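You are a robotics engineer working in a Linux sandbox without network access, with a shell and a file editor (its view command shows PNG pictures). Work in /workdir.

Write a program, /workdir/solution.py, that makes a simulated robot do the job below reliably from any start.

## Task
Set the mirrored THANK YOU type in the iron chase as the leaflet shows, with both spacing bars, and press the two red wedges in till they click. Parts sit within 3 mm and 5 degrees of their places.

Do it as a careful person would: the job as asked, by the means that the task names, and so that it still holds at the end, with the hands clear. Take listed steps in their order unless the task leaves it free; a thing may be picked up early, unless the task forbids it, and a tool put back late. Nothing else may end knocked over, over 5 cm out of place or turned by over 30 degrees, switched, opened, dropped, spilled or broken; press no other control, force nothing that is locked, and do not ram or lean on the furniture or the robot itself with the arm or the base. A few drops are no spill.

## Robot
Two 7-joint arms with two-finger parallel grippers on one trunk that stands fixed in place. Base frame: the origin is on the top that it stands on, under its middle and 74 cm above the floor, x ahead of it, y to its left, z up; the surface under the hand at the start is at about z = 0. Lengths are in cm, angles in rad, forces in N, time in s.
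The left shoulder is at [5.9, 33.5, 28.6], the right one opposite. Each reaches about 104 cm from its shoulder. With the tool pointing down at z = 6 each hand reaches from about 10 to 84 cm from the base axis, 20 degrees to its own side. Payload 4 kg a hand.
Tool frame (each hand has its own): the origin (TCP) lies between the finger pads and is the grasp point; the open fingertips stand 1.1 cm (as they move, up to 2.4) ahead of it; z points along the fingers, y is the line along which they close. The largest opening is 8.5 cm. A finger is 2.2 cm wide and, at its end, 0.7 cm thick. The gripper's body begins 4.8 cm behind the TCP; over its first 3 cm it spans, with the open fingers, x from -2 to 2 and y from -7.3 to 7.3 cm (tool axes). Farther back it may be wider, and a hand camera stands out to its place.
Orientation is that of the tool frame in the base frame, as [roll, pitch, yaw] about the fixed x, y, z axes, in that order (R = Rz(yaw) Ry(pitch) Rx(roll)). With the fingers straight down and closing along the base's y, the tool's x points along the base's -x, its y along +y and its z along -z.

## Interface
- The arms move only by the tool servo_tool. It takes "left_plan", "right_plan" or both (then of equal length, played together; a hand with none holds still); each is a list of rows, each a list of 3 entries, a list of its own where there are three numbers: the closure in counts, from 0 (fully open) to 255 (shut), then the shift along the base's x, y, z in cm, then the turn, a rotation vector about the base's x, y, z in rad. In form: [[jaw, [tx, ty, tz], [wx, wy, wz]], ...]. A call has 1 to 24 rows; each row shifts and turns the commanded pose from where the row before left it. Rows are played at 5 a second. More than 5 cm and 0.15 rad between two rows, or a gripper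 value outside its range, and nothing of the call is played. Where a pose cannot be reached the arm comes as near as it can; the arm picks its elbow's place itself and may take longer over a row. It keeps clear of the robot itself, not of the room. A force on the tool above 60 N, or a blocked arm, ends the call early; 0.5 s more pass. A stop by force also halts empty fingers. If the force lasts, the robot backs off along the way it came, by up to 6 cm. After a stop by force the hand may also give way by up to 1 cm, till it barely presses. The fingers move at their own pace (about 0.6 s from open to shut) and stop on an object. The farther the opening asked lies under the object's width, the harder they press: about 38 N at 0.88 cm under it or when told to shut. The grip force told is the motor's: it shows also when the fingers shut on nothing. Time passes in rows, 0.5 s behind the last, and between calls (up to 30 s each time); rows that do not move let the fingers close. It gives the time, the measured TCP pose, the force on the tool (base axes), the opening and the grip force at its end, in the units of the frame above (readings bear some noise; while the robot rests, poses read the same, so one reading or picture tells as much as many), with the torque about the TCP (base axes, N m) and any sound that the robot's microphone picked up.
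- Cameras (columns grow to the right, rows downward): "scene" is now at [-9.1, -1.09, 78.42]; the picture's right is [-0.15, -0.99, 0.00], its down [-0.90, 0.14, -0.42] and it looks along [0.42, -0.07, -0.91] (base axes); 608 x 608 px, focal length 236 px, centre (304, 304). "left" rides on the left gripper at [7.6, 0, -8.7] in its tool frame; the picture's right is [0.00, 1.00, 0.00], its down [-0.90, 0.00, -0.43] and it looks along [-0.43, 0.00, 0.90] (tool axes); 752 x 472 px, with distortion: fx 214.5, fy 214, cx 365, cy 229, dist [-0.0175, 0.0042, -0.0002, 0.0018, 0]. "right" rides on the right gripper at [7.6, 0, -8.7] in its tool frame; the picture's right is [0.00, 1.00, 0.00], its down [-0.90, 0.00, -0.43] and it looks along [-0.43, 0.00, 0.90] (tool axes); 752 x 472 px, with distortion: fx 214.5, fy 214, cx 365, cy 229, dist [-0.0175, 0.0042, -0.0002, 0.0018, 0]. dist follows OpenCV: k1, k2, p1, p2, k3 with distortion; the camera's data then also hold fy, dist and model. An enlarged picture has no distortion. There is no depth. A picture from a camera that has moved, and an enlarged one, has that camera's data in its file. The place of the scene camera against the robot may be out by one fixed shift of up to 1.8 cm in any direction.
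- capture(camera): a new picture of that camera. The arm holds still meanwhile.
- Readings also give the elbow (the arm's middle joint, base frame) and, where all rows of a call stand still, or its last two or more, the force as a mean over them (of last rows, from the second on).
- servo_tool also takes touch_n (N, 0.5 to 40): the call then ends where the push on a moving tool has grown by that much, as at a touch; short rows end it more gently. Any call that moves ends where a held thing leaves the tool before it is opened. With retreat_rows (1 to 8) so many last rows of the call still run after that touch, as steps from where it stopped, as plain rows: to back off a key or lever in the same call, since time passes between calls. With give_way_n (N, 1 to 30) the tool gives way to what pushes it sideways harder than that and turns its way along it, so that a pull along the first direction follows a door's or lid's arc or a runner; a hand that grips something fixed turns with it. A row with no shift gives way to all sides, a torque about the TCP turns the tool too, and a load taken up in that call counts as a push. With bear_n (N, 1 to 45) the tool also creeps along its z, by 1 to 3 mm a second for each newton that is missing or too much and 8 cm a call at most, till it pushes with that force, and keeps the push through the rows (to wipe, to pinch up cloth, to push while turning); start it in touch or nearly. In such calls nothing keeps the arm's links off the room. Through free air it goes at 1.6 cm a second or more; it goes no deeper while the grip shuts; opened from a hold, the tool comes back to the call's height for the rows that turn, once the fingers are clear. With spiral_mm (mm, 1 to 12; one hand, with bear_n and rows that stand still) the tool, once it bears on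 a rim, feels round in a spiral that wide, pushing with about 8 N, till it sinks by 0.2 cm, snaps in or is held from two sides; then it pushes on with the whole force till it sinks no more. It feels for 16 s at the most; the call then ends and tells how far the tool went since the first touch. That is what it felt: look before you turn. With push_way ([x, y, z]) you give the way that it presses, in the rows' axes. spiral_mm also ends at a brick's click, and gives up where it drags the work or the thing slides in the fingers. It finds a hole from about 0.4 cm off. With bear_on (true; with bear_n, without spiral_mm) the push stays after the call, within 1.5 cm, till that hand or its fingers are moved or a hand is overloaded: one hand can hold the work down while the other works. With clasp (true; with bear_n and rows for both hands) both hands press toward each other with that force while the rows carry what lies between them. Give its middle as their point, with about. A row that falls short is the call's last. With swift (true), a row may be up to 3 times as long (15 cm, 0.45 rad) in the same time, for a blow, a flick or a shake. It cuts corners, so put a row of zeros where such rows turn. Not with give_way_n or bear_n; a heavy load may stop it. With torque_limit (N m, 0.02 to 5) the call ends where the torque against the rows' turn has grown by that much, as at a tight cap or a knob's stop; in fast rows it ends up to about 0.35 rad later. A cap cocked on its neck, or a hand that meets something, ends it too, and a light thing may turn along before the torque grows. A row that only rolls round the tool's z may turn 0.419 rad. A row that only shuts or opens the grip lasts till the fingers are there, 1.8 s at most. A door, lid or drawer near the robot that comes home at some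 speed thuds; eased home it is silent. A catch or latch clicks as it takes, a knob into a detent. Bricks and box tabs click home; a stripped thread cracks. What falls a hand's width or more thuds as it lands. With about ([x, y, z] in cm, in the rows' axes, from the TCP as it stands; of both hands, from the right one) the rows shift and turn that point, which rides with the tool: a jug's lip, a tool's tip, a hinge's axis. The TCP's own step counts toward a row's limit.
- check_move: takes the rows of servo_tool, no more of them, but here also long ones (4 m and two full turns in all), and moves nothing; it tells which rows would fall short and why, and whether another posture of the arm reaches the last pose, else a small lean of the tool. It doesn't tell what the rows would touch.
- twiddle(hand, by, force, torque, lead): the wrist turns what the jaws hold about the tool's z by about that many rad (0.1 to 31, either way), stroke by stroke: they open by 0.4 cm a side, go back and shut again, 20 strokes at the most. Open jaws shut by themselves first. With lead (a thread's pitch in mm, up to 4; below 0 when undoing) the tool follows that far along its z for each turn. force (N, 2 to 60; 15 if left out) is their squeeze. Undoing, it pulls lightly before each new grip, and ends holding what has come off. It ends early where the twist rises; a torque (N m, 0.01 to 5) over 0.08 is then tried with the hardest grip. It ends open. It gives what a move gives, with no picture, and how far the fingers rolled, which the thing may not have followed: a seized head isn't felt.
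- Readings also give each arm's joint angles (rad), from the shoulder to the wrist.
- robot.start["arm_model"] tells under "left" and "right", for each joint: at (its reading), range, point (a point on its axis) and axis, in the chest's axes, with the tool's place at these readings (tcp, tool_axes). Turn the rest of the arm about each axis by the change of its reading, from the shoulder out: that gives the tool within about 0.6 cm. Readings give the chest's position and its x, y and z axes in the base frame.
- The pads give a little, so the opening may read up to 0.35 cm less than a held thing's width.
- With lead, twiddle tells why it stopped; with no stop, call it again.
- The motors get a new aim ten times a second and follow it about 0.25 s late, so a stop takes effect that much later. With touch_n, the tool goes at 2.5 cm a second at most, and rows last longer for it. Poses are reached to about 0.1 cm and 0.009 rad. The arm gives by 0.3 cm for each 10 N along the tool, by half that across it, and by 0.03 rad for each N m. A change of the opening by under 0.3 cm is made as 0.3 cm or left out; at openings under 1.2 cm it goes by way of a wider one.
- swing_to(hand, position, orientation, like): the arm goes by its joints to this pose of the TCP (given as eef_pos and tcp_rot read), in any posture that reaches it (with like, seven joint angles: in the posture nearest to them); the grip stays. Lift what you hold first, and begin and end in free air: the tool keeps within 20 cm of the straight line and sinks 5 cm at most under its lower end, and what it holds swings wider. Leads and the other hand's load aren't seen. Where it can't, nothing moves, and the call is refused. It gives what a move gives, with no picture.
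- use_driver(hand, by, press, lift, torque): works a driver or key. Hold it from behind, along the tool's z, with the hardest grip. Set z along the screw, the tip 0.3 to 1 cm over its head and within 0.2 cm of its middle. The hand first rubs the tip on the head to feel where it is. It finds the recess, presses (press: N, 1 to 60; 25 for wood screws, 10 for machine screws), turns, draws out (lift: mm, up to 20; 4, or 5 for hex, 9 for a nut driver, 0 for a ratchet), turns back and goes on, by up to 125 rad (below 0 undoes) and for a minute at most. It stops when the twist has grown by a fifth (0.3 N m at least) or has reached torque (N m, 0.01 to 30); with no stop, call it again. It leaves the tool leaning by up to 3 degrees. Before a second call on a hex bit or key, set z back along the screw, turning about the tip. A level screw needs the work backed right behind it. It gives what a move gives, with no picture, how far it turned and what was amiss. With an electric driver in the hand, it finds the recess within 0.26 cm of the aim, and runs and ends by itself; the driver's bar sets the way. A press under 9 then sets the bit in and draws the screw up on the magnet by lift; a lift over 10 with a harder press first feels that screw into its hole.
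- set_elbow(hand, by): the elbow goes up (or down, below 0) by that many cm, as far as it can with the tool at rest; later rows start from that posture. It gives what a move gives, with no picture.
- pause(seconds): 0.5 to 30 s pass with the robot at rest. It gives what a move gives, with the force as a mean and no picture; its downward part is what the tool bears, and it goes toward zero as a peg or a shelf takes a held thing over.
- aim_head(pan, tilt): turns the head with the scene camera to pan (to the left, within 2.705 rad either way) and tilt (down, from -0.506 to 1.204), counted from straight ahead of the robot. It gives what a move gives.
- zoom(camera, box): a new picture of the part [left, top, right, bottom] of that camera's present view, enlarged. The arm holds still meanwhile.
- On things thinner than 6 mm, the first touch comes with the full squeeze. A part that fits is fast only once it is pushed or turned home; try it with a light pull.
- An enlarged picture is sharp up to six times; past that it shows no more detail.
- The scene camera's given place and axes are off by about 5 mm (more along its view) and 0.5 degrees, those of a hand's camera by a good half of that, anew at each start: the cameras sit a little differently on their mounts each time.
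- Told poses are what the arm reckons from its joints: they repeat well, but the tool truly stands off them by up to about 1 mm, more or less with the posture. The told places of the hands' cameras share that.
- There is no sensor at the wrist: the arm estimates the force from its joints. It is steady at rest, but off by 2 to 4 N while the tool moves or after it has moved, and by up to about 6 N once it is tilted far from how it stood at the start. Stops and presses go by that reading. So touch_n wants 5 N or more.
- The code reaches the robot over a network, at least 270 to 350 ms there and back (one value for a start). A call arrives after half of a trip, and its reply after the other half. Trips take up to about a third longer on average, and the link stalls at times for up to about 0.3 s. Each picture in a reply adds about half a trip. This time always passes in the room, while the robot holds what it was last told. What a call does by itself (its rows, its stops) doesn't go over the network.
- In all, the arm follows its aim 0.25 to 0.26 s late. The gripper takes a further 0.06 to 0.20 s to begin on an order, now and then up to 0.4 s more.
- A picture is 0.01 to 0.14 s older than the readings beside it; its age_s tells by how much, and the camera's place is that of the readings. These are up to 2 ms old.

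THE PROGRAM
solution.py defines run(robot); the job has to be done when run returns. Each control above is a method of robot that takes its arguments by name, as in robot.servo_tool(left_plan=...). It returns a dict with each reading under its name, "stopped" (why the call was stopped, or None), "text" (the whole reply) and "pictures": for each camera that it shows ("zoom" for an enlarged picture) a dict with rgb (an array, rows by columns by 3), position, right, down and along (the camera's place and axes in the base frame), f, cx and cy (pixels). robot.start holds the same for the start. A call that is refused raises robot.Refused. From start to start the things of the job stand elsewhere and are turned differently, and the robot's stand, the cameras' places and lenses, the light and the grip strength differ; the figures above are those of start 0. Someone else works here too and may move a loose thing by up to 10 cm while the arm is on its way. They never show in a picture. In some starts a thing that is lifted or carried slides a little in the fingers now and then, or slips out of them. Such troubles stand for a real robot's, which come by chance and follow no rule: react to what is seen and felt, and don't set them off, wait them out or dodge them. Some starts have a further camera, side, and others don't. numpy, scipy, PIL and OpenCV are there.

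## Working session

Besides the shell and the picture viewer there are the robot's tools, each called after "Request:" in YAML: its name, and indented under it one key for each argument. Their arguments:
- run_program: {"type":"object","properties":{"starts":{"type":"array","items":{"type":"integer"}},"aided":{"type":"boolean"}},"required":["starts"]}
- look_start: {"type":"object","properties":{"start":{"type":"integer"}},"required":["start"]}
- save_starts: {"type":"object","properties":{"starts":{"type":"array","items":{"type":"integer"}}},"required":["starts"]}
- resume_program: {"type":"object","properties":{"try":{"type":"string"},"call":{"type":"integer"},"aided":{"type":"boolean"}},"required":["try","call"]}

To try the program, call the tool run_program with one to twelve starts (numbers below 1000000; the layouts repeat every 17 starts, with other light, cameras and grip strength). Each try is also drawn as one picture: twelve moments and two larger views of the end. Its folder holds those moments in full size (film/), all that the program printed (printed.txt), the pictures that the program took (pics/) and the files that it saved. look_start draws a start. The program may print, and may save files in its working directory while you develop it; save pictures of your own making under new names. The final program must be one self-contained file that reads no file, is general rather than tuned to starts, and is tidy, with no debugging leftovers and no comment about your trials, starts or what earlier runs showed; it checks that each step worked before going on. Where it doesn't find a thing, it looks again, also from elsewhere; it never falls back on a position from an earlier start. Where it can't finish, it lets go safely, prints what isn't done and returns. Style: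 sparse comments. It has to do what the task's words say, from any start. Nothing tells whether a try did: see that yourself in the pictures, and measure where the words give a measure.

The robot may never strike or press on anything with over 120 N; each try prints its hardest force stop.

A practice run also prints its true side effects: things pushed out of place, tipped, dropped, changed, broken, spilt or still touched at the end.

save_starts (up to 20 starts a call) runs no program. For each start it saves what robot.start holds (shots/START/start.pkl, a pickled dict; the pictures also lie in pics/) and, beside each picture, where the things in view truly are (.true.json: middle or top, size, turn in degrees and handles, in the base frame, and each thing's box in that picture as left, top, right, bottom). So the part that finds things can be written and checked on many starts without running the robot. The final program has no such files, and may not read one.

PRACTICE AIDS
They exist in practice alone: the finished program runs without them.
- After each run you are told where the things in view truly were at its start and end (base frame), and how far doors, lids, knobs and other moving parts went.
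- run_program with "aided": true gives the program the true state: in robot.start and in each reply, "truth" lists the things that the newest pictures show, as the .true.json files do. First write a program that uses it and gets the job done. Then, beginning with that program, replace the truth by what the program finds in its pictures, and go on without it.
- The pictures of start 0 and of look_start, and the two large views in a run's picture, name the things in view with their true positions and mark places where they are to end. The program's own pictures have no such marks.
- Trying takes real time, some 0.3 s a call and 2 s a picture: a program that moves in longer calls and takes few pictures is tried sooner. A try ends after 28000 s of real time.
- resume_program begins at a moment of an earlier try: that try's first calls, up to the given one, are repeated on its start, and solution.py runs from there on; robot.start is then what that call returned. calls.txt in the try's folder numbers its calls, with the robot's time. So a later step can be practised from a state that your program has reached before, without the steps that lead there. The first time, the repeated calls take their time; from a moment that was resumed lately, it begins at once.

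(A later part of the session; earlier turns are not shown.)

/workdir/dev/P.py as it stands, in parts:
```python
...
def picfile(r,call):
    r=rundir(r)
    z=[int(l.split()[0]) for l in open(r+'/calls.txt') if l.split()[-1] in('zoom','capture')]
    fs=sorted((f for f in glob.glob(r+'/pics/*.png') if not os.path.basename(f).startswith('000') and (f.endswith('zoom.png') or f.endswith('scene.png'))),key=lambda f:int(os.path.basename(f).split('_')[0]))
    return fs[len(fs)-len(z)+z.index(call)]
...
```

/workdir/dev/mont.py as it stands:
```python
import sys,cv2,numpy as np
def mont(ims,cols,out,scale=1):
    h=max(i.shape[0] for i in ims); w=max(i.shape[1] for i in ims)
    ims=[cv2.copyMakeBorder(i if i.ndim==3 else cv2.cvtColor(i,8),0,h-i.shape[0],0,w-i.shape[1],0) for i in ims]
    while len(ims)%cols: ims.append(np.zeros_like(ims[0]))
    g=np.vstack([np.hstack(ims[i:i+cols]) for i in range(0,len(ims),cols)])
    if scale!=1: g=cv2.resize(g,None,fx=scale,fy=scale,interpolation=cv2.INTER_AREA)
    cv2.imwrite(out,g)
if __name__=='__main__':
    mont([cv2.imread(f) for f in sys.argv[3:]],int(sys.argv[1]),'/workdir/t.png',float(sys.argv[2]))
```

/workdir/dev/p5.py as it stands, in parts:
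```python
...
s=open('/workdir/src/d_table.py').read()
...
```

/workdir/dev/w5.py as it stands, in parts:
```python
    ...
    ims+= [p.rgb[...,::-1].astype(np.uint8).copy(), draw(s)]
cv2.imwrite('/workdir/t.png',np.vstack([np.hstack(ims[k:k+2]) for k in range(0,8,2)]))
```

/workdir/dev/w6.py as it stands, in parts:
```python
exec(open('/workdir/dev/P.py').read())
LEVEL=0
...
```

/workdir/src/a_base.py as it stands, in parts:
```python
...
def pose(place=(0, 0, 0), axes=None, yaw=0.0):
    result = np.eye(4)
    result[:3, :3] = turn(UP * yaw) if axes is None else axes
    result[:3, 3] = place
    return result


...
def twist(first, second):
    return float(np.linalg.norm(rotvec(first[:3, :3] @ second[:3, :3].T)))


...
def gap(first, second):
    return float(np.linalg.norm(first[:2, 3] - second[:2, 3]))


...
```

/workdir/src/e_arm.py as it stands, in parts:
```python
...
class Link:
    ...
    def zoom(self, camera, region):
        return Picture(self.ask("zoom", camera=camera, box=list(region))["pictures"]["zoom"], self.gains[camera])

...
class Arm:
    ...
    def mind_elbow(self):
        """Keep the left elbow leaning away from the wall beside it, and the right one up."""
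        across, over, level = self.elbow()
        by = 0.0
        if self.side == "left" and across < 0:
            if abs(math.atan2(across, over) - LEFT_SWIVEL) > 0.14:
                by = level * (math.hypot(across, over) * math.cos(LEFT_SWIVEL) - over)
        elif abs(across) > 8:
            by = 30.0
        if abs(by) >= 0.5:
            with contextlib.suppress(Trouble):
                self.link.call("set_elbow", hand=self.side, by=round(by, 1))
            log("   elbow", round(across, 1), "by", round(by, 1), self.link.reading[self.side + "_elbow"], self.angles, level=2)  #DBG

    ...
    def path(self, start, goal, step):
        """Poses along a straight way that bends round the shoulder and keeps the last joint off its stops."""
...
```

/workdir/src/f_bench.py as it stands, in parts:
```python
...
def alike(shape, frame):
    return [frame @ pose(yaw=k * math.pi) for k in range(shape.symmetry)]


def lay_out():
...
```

View /workdir/runs/044_start316/film.png

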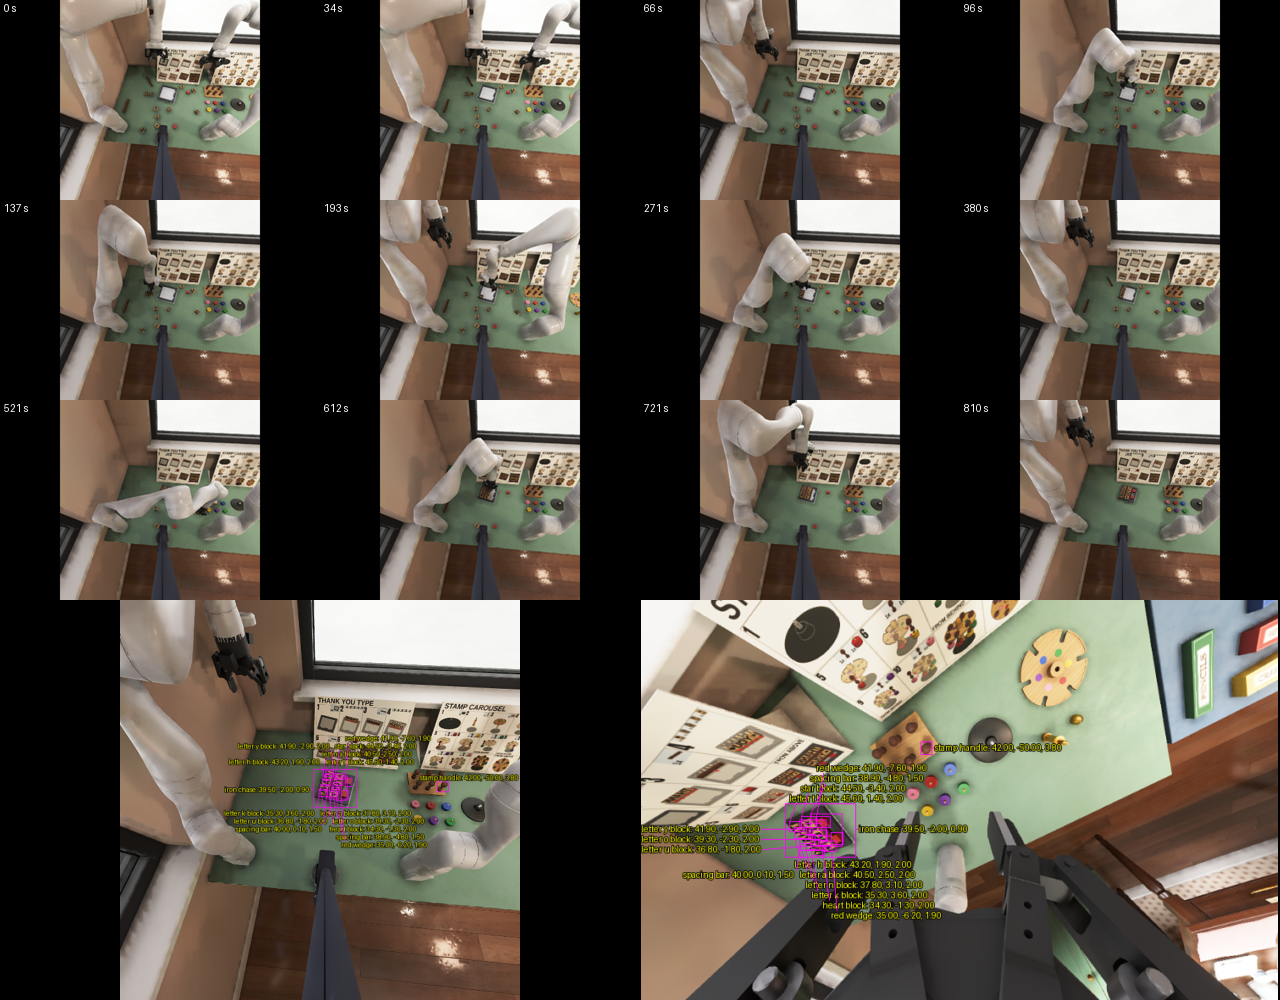

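```bash
cd /workdir; cat > dev/m44.py <<'E'
exec(open('/workdir/dev/P.py').read())
# chase; T H A N K star Y O U heart; bar bar; wedge wedge  (x y turn), copied from the run's true end poses
D={312:"30.8 26.0 -78|36.4 21.8 -78|35.9 24.2 -78|35.3 26.9 -78|34.8 29.6 -78|34.2 32.1 -78|31.5 20.8 -78|31.0 23.4 -78|30.4 26.0 102|29.9 28.5 -78|29.3 31.0 -78|32.9 26.4 102|28.0 25.3 -78|25.2 28.3 103|26.6 21.5 -78",
313:"33.7 51.3 -99|37.4 45.4 -99|37.8 47.9 81|38.2 50.6 -99|38.6 53.3 -99|39.0 55.8 -99|32.5 46.3 -99|32.9 48.9 -99|33.3 51.5 -99|33.7 54.0 -99|34.0 56.5 -99|30.8 51.8 81|35.7 51.0 81|29.2 55.5 82|28.1 48.6 -99",
314:"29.0 38.6 -95|33.2 33.0 -95|33.4 35.4 -95|33.6 38.1 -95|33.9 40.9 85|34.1 43.4 -95|28.2 33.4 -95|28.4 36.0 -95|28.7 38.7 -95|28.9 41.3 -95|29.1 43.8 -95|26.1 38.9 -95|31.1 38.3 85|24.3 42.5 85|23.7 35.6 85",
315:"33.5 47.1 -96|37.6 41.3 -96|37.8 43.8 -96|38.1 46.5 -96|38.4 49.3 -96|38.6 51.9 -96|32.6 42.0 -96|32.9 44.6 -96|33.1 47.3 84|33.4 49.8 -96|33.7 52.3 -96|35.6 46.9 84|30.6 47.4 84|28.9 51.1 85|28.1 44.1 84",
316:"39.5 -2.0 -12|45.6 1.4 -12|43.2 1.9 -12|40.5 2.5 -12|37.8 3.1 168|35.3 3.6 -12|44.5 -3.4 -12|41.9 -2.9 -12|39.3 -2.3 -12|36.8 -1.8 -12|34.3 -1.3 -12|38.9 -4.8 -12|40.0 0.1 -12|41.9 -7.6 -12|35.0 -6.2 168",
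317:"32.8 62.5 -94|37.0 56.9 -94|37.2 59.3 86|37.4 62.1 -94|37.6 64.9 -94|37.7 67.4 -94|32.1 57.4 -94|32.2 60.0 -94|32.4 62.7 -94|32.6 65.2 -94|32.7 67.7 -94|34.9 62.3 86|29.9 62.7 86|27.5 59.3 86|28.0 66.3 86",
318:"34.0 -3.1 -95|38.0 -8.8 -95|38.3 -6.3 -95|38.5 -3.6 -95|38.8 -0.9 85|39.1 1.7 -95|33.1 -8.3 -95|33.3 -5.6 -95|33.6 -2.9 -95|33.8 -0.4 -95|34.1 2.1 -95|36.1 -3.4 -95|31.0 -2.8 -95|28.6 -6.1 -96|29.3 0.8 -96",
319:"33.5 3.2 -97|37.4 -2.5 -97|37.7 -0.1 83|38.0 2.6 -97|38.4 5.3 -97|38.7 7.9 -97|32.4 -1.8 -97|32.7 0.8 -97|33.1 3.5 83|33.4 6.0 -97|33.7 8.5 -97|30.6 3.6 83|35.5 3.0 -97|28.0 0.4 83|28.9 7.3 -97",
320:"28.2 45.5 -90|32.8 40.3 -90|32.8 42.7 -90|32.8 45.5 -90|32.8 48.2 90|32.8 50.8 -90|27.8 40.3 -90|27.8 42.9 -90|27.8 45.7 90|27.8 48.2 -90|27.8 50.7 -90|25.3 45.5 90|30.3 45.4 -90|23.2 42.0 90|23.2 49.0 -90",
321:"29.6 -1.5 -97|33.6 -7.3 -97|33.9 -4.8 -97|34.2 -2.1 -97|34.5 0.6 -97|34.8 3.2 -97|28.6 -6.6 -97|28.9 -4.0 -97|29.2 -1.3 -97|29.5 1.2 -97|29.8 3.7 -97|26.7 -1.2 -97|31.7 -1.7 -97|24.2 -4.4 -97|25.0 2.6 83",
322:"19.1 -6.6 -9|25.1 -2.9 -9|22.6 -2.5 171|19.9 -2.1 -9|17.2 -1.6 -9|14.6 -1.2 -9|24.2 -7.9 -9|21.6 -7.4 -9|18.9 -7.0 -9|16.4 -6.6 -9|13.9 -6.2 -9|19.5 -4.6 -9|18.6 -9.5 171|14.8 -11.0 -9|21.7 -12.2 -9",
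323:"33.9 -4.0 180|28.6 -8.6 180|31.1 -8.6 0|33.8 -8.6 180|36.6 -8.6 180|39.2 -8.6 180|28.8 -3.6 -180|31.4 -3.6 180|34.1 -3.6 0|36.6 -3.6 180|39.1 -3.6 180|33.9 -6.1 0|33.9 -1.1 0|37.4 1.0 0|30.4 1.0 180"}
names="T H A N K star Y O U heart bar bar wedge wedge".split(); slots=lay_out(); ims=[]
for k,v in D.items():
    P=[pose((float(a),float(b),0),yaw=math.radians(float(c))) for a,b,c in (p.split() for p in v.split('|'))]
    e=[min((gap(p,P[0]@s.pose),min(math.degrees(twist(f,P[0])) for f in alike(s.shape,p))) for s in slots if s.shape.name==n) for n,p in zip(names,P[1:])]
    print(k,'worst mm %.1f deg %.0f'%(10*max(x[0] for x in e),max(x[1] for x in e)))
    fs=sorted(glob.glob(f'/workdir/runs/044_start{k}/pics/*zoom.png'),key=lambda f:int(os.path.basename(f).split('_')[0]))
    im=cv2.resize(cv2.imread(fs[-1]),(564,354),interpolation=cv2.INTER_AREA); cv2.putText(im,str(k),(4,22),0,.8,(0,255,255),2); ims.append(im)
cv2.imwrite('/workdir/t.png',np.vstack([np.hstack(ims[k:k+3]) for k in range(0,12,3)]))
E
python3 dev/m44.py
```

```text
312 worst mm 1.1 deg 1
313 worst mm 1.2 deg 1
314 worst mm 1.4 deg 0
315 worst mm 1.5 deg 1
316 worst mm 0.9 deg 0
317 worst mm 1.5 deg 0
318 worst mm 1.5 deg 1
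319 worst mm 1.3 deg 0
320 worst mm 1.0 deg 0
321 worst mm 1.0 deg 0
322 worst mm 1.4 deg 0
323 worst mm 0.8 deg 0
```

View /workdir/t.png

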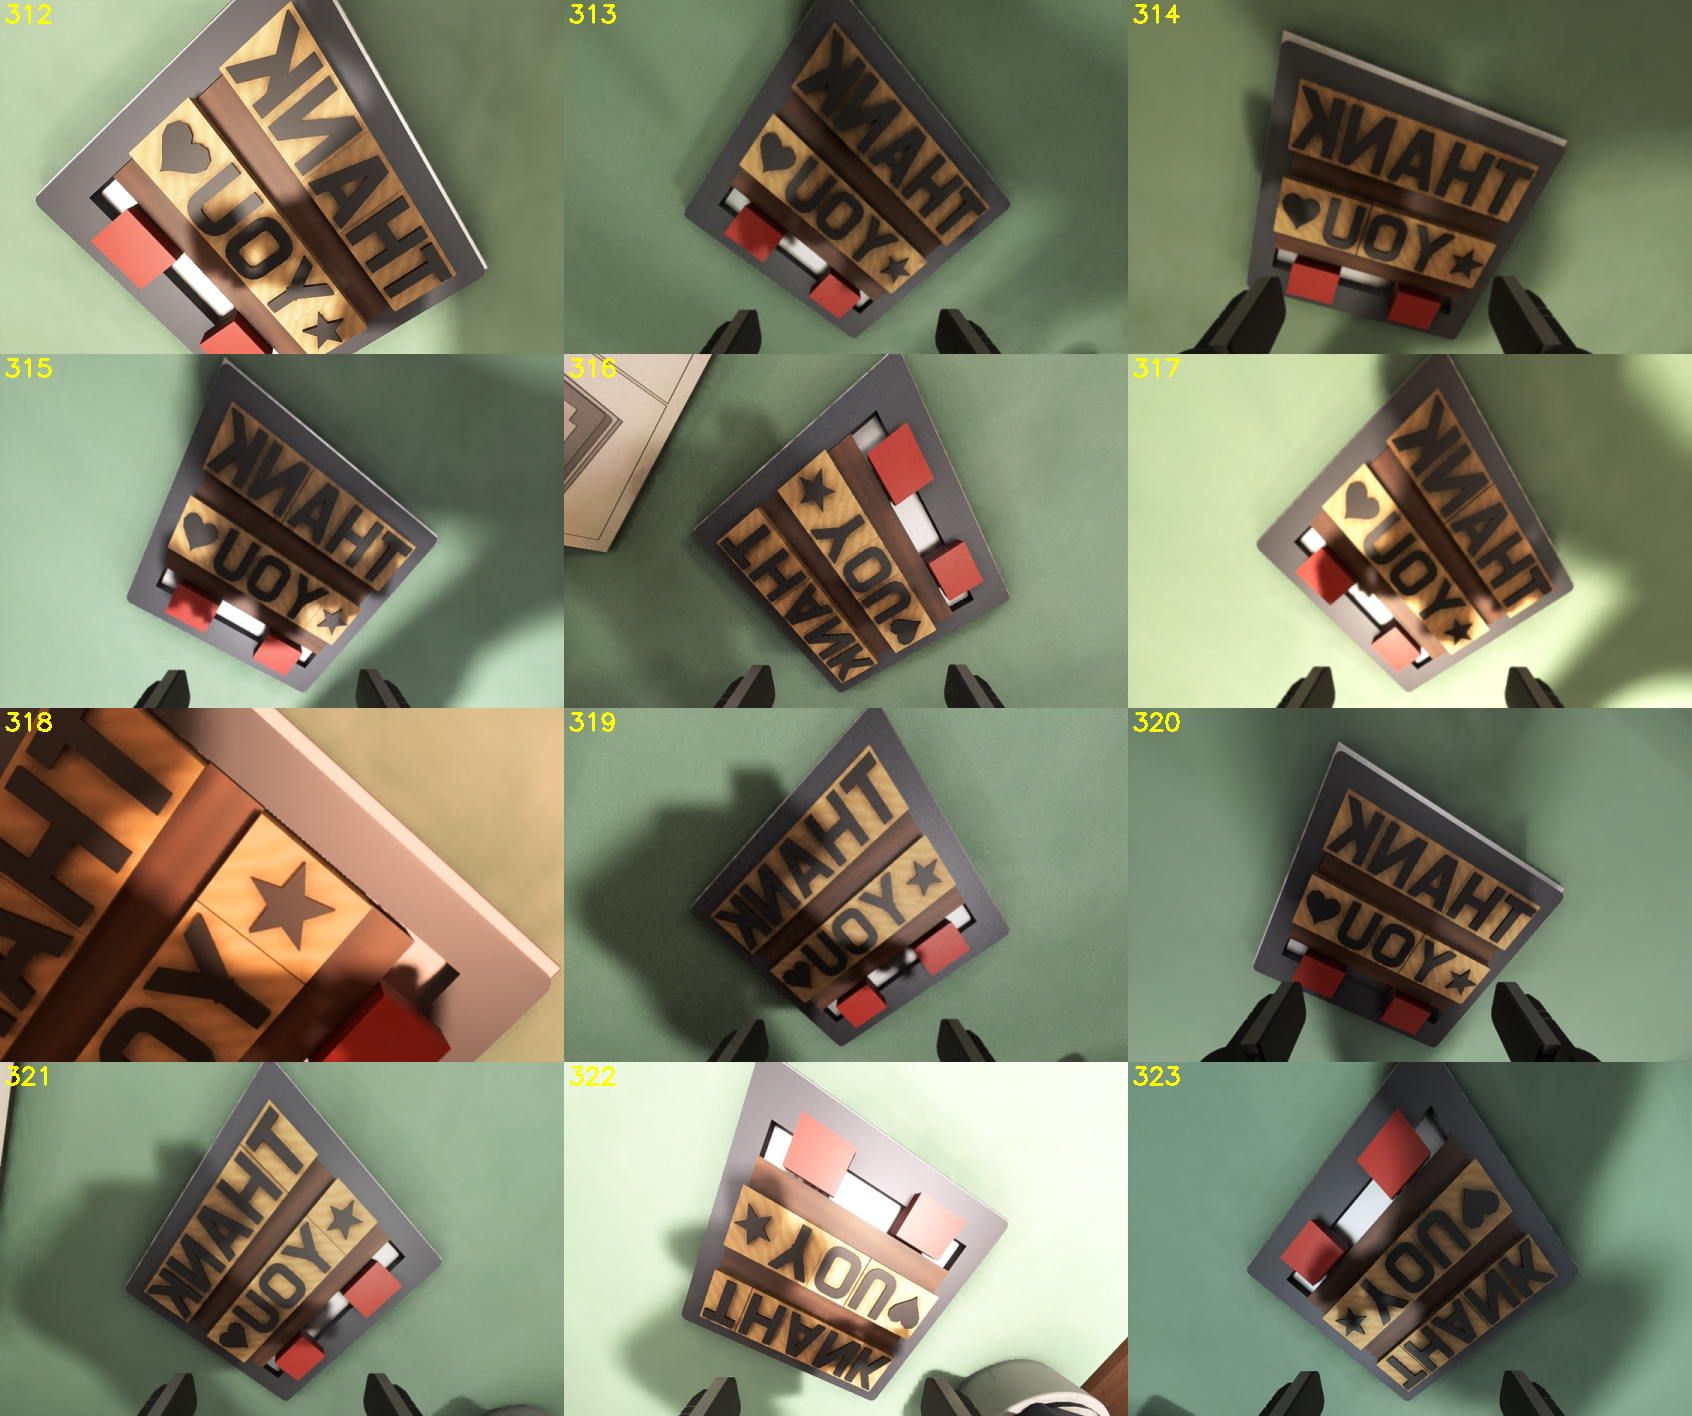

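```bash
cd /workdir; cat > dev/m45.py <<'E'
exec(open('/workdir/dev/P.py').read())
rows=[]
for k in (312,314,316,323):
    r=f'/workdir/runs/044_start{k}'
    C=[(int(l.split()[0]),l.split()[-1]) for l in open(r+'/calls.txt') if l.split()[-1]!='pause']
    s=''.join(c[1][0] if c[1]!='set_elbow' else 'e' for c in C)
    for m in re.finditer(r'[se]z(?=sssssc)',s):
        i=m.start()+1; z=[c for c,n in C[i:] if n=='zoom'][:4]; print(k,z)
        ims=[]
        for c in z:
            im=cv2.resize(cv2.imread(picfile(r,c)),(376,236),interpolation=cv2.INTER_AREA); cv2.putText(im,f'{k}:{c}',(4,20),0,.7,(0,255,255),2); ims.append(im)
        rows.append(np.hstack(ims))
cv2.imwrite('/workdir/t.png',np.vstack(rows[:8]))
E
python3 dev/m45.py
```

```text
312 [299, 308, 309, 310]
314 [345, 354, 355, 359]
316 [197, 205, 206, 207]
323 [367, 376, 377, 385]
```

View /workdir/t.png

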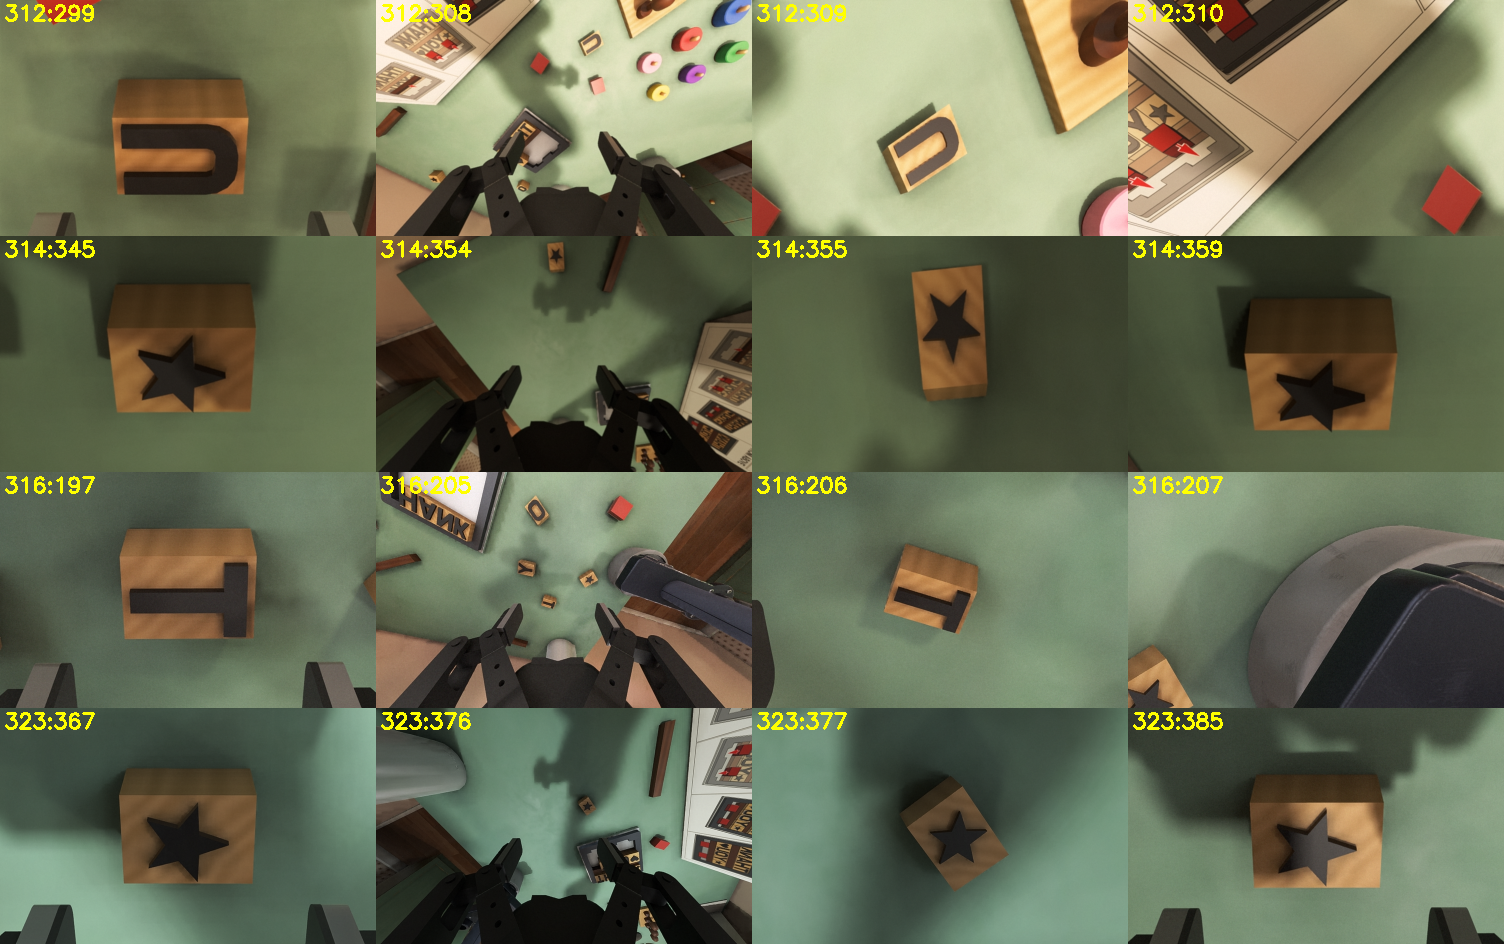

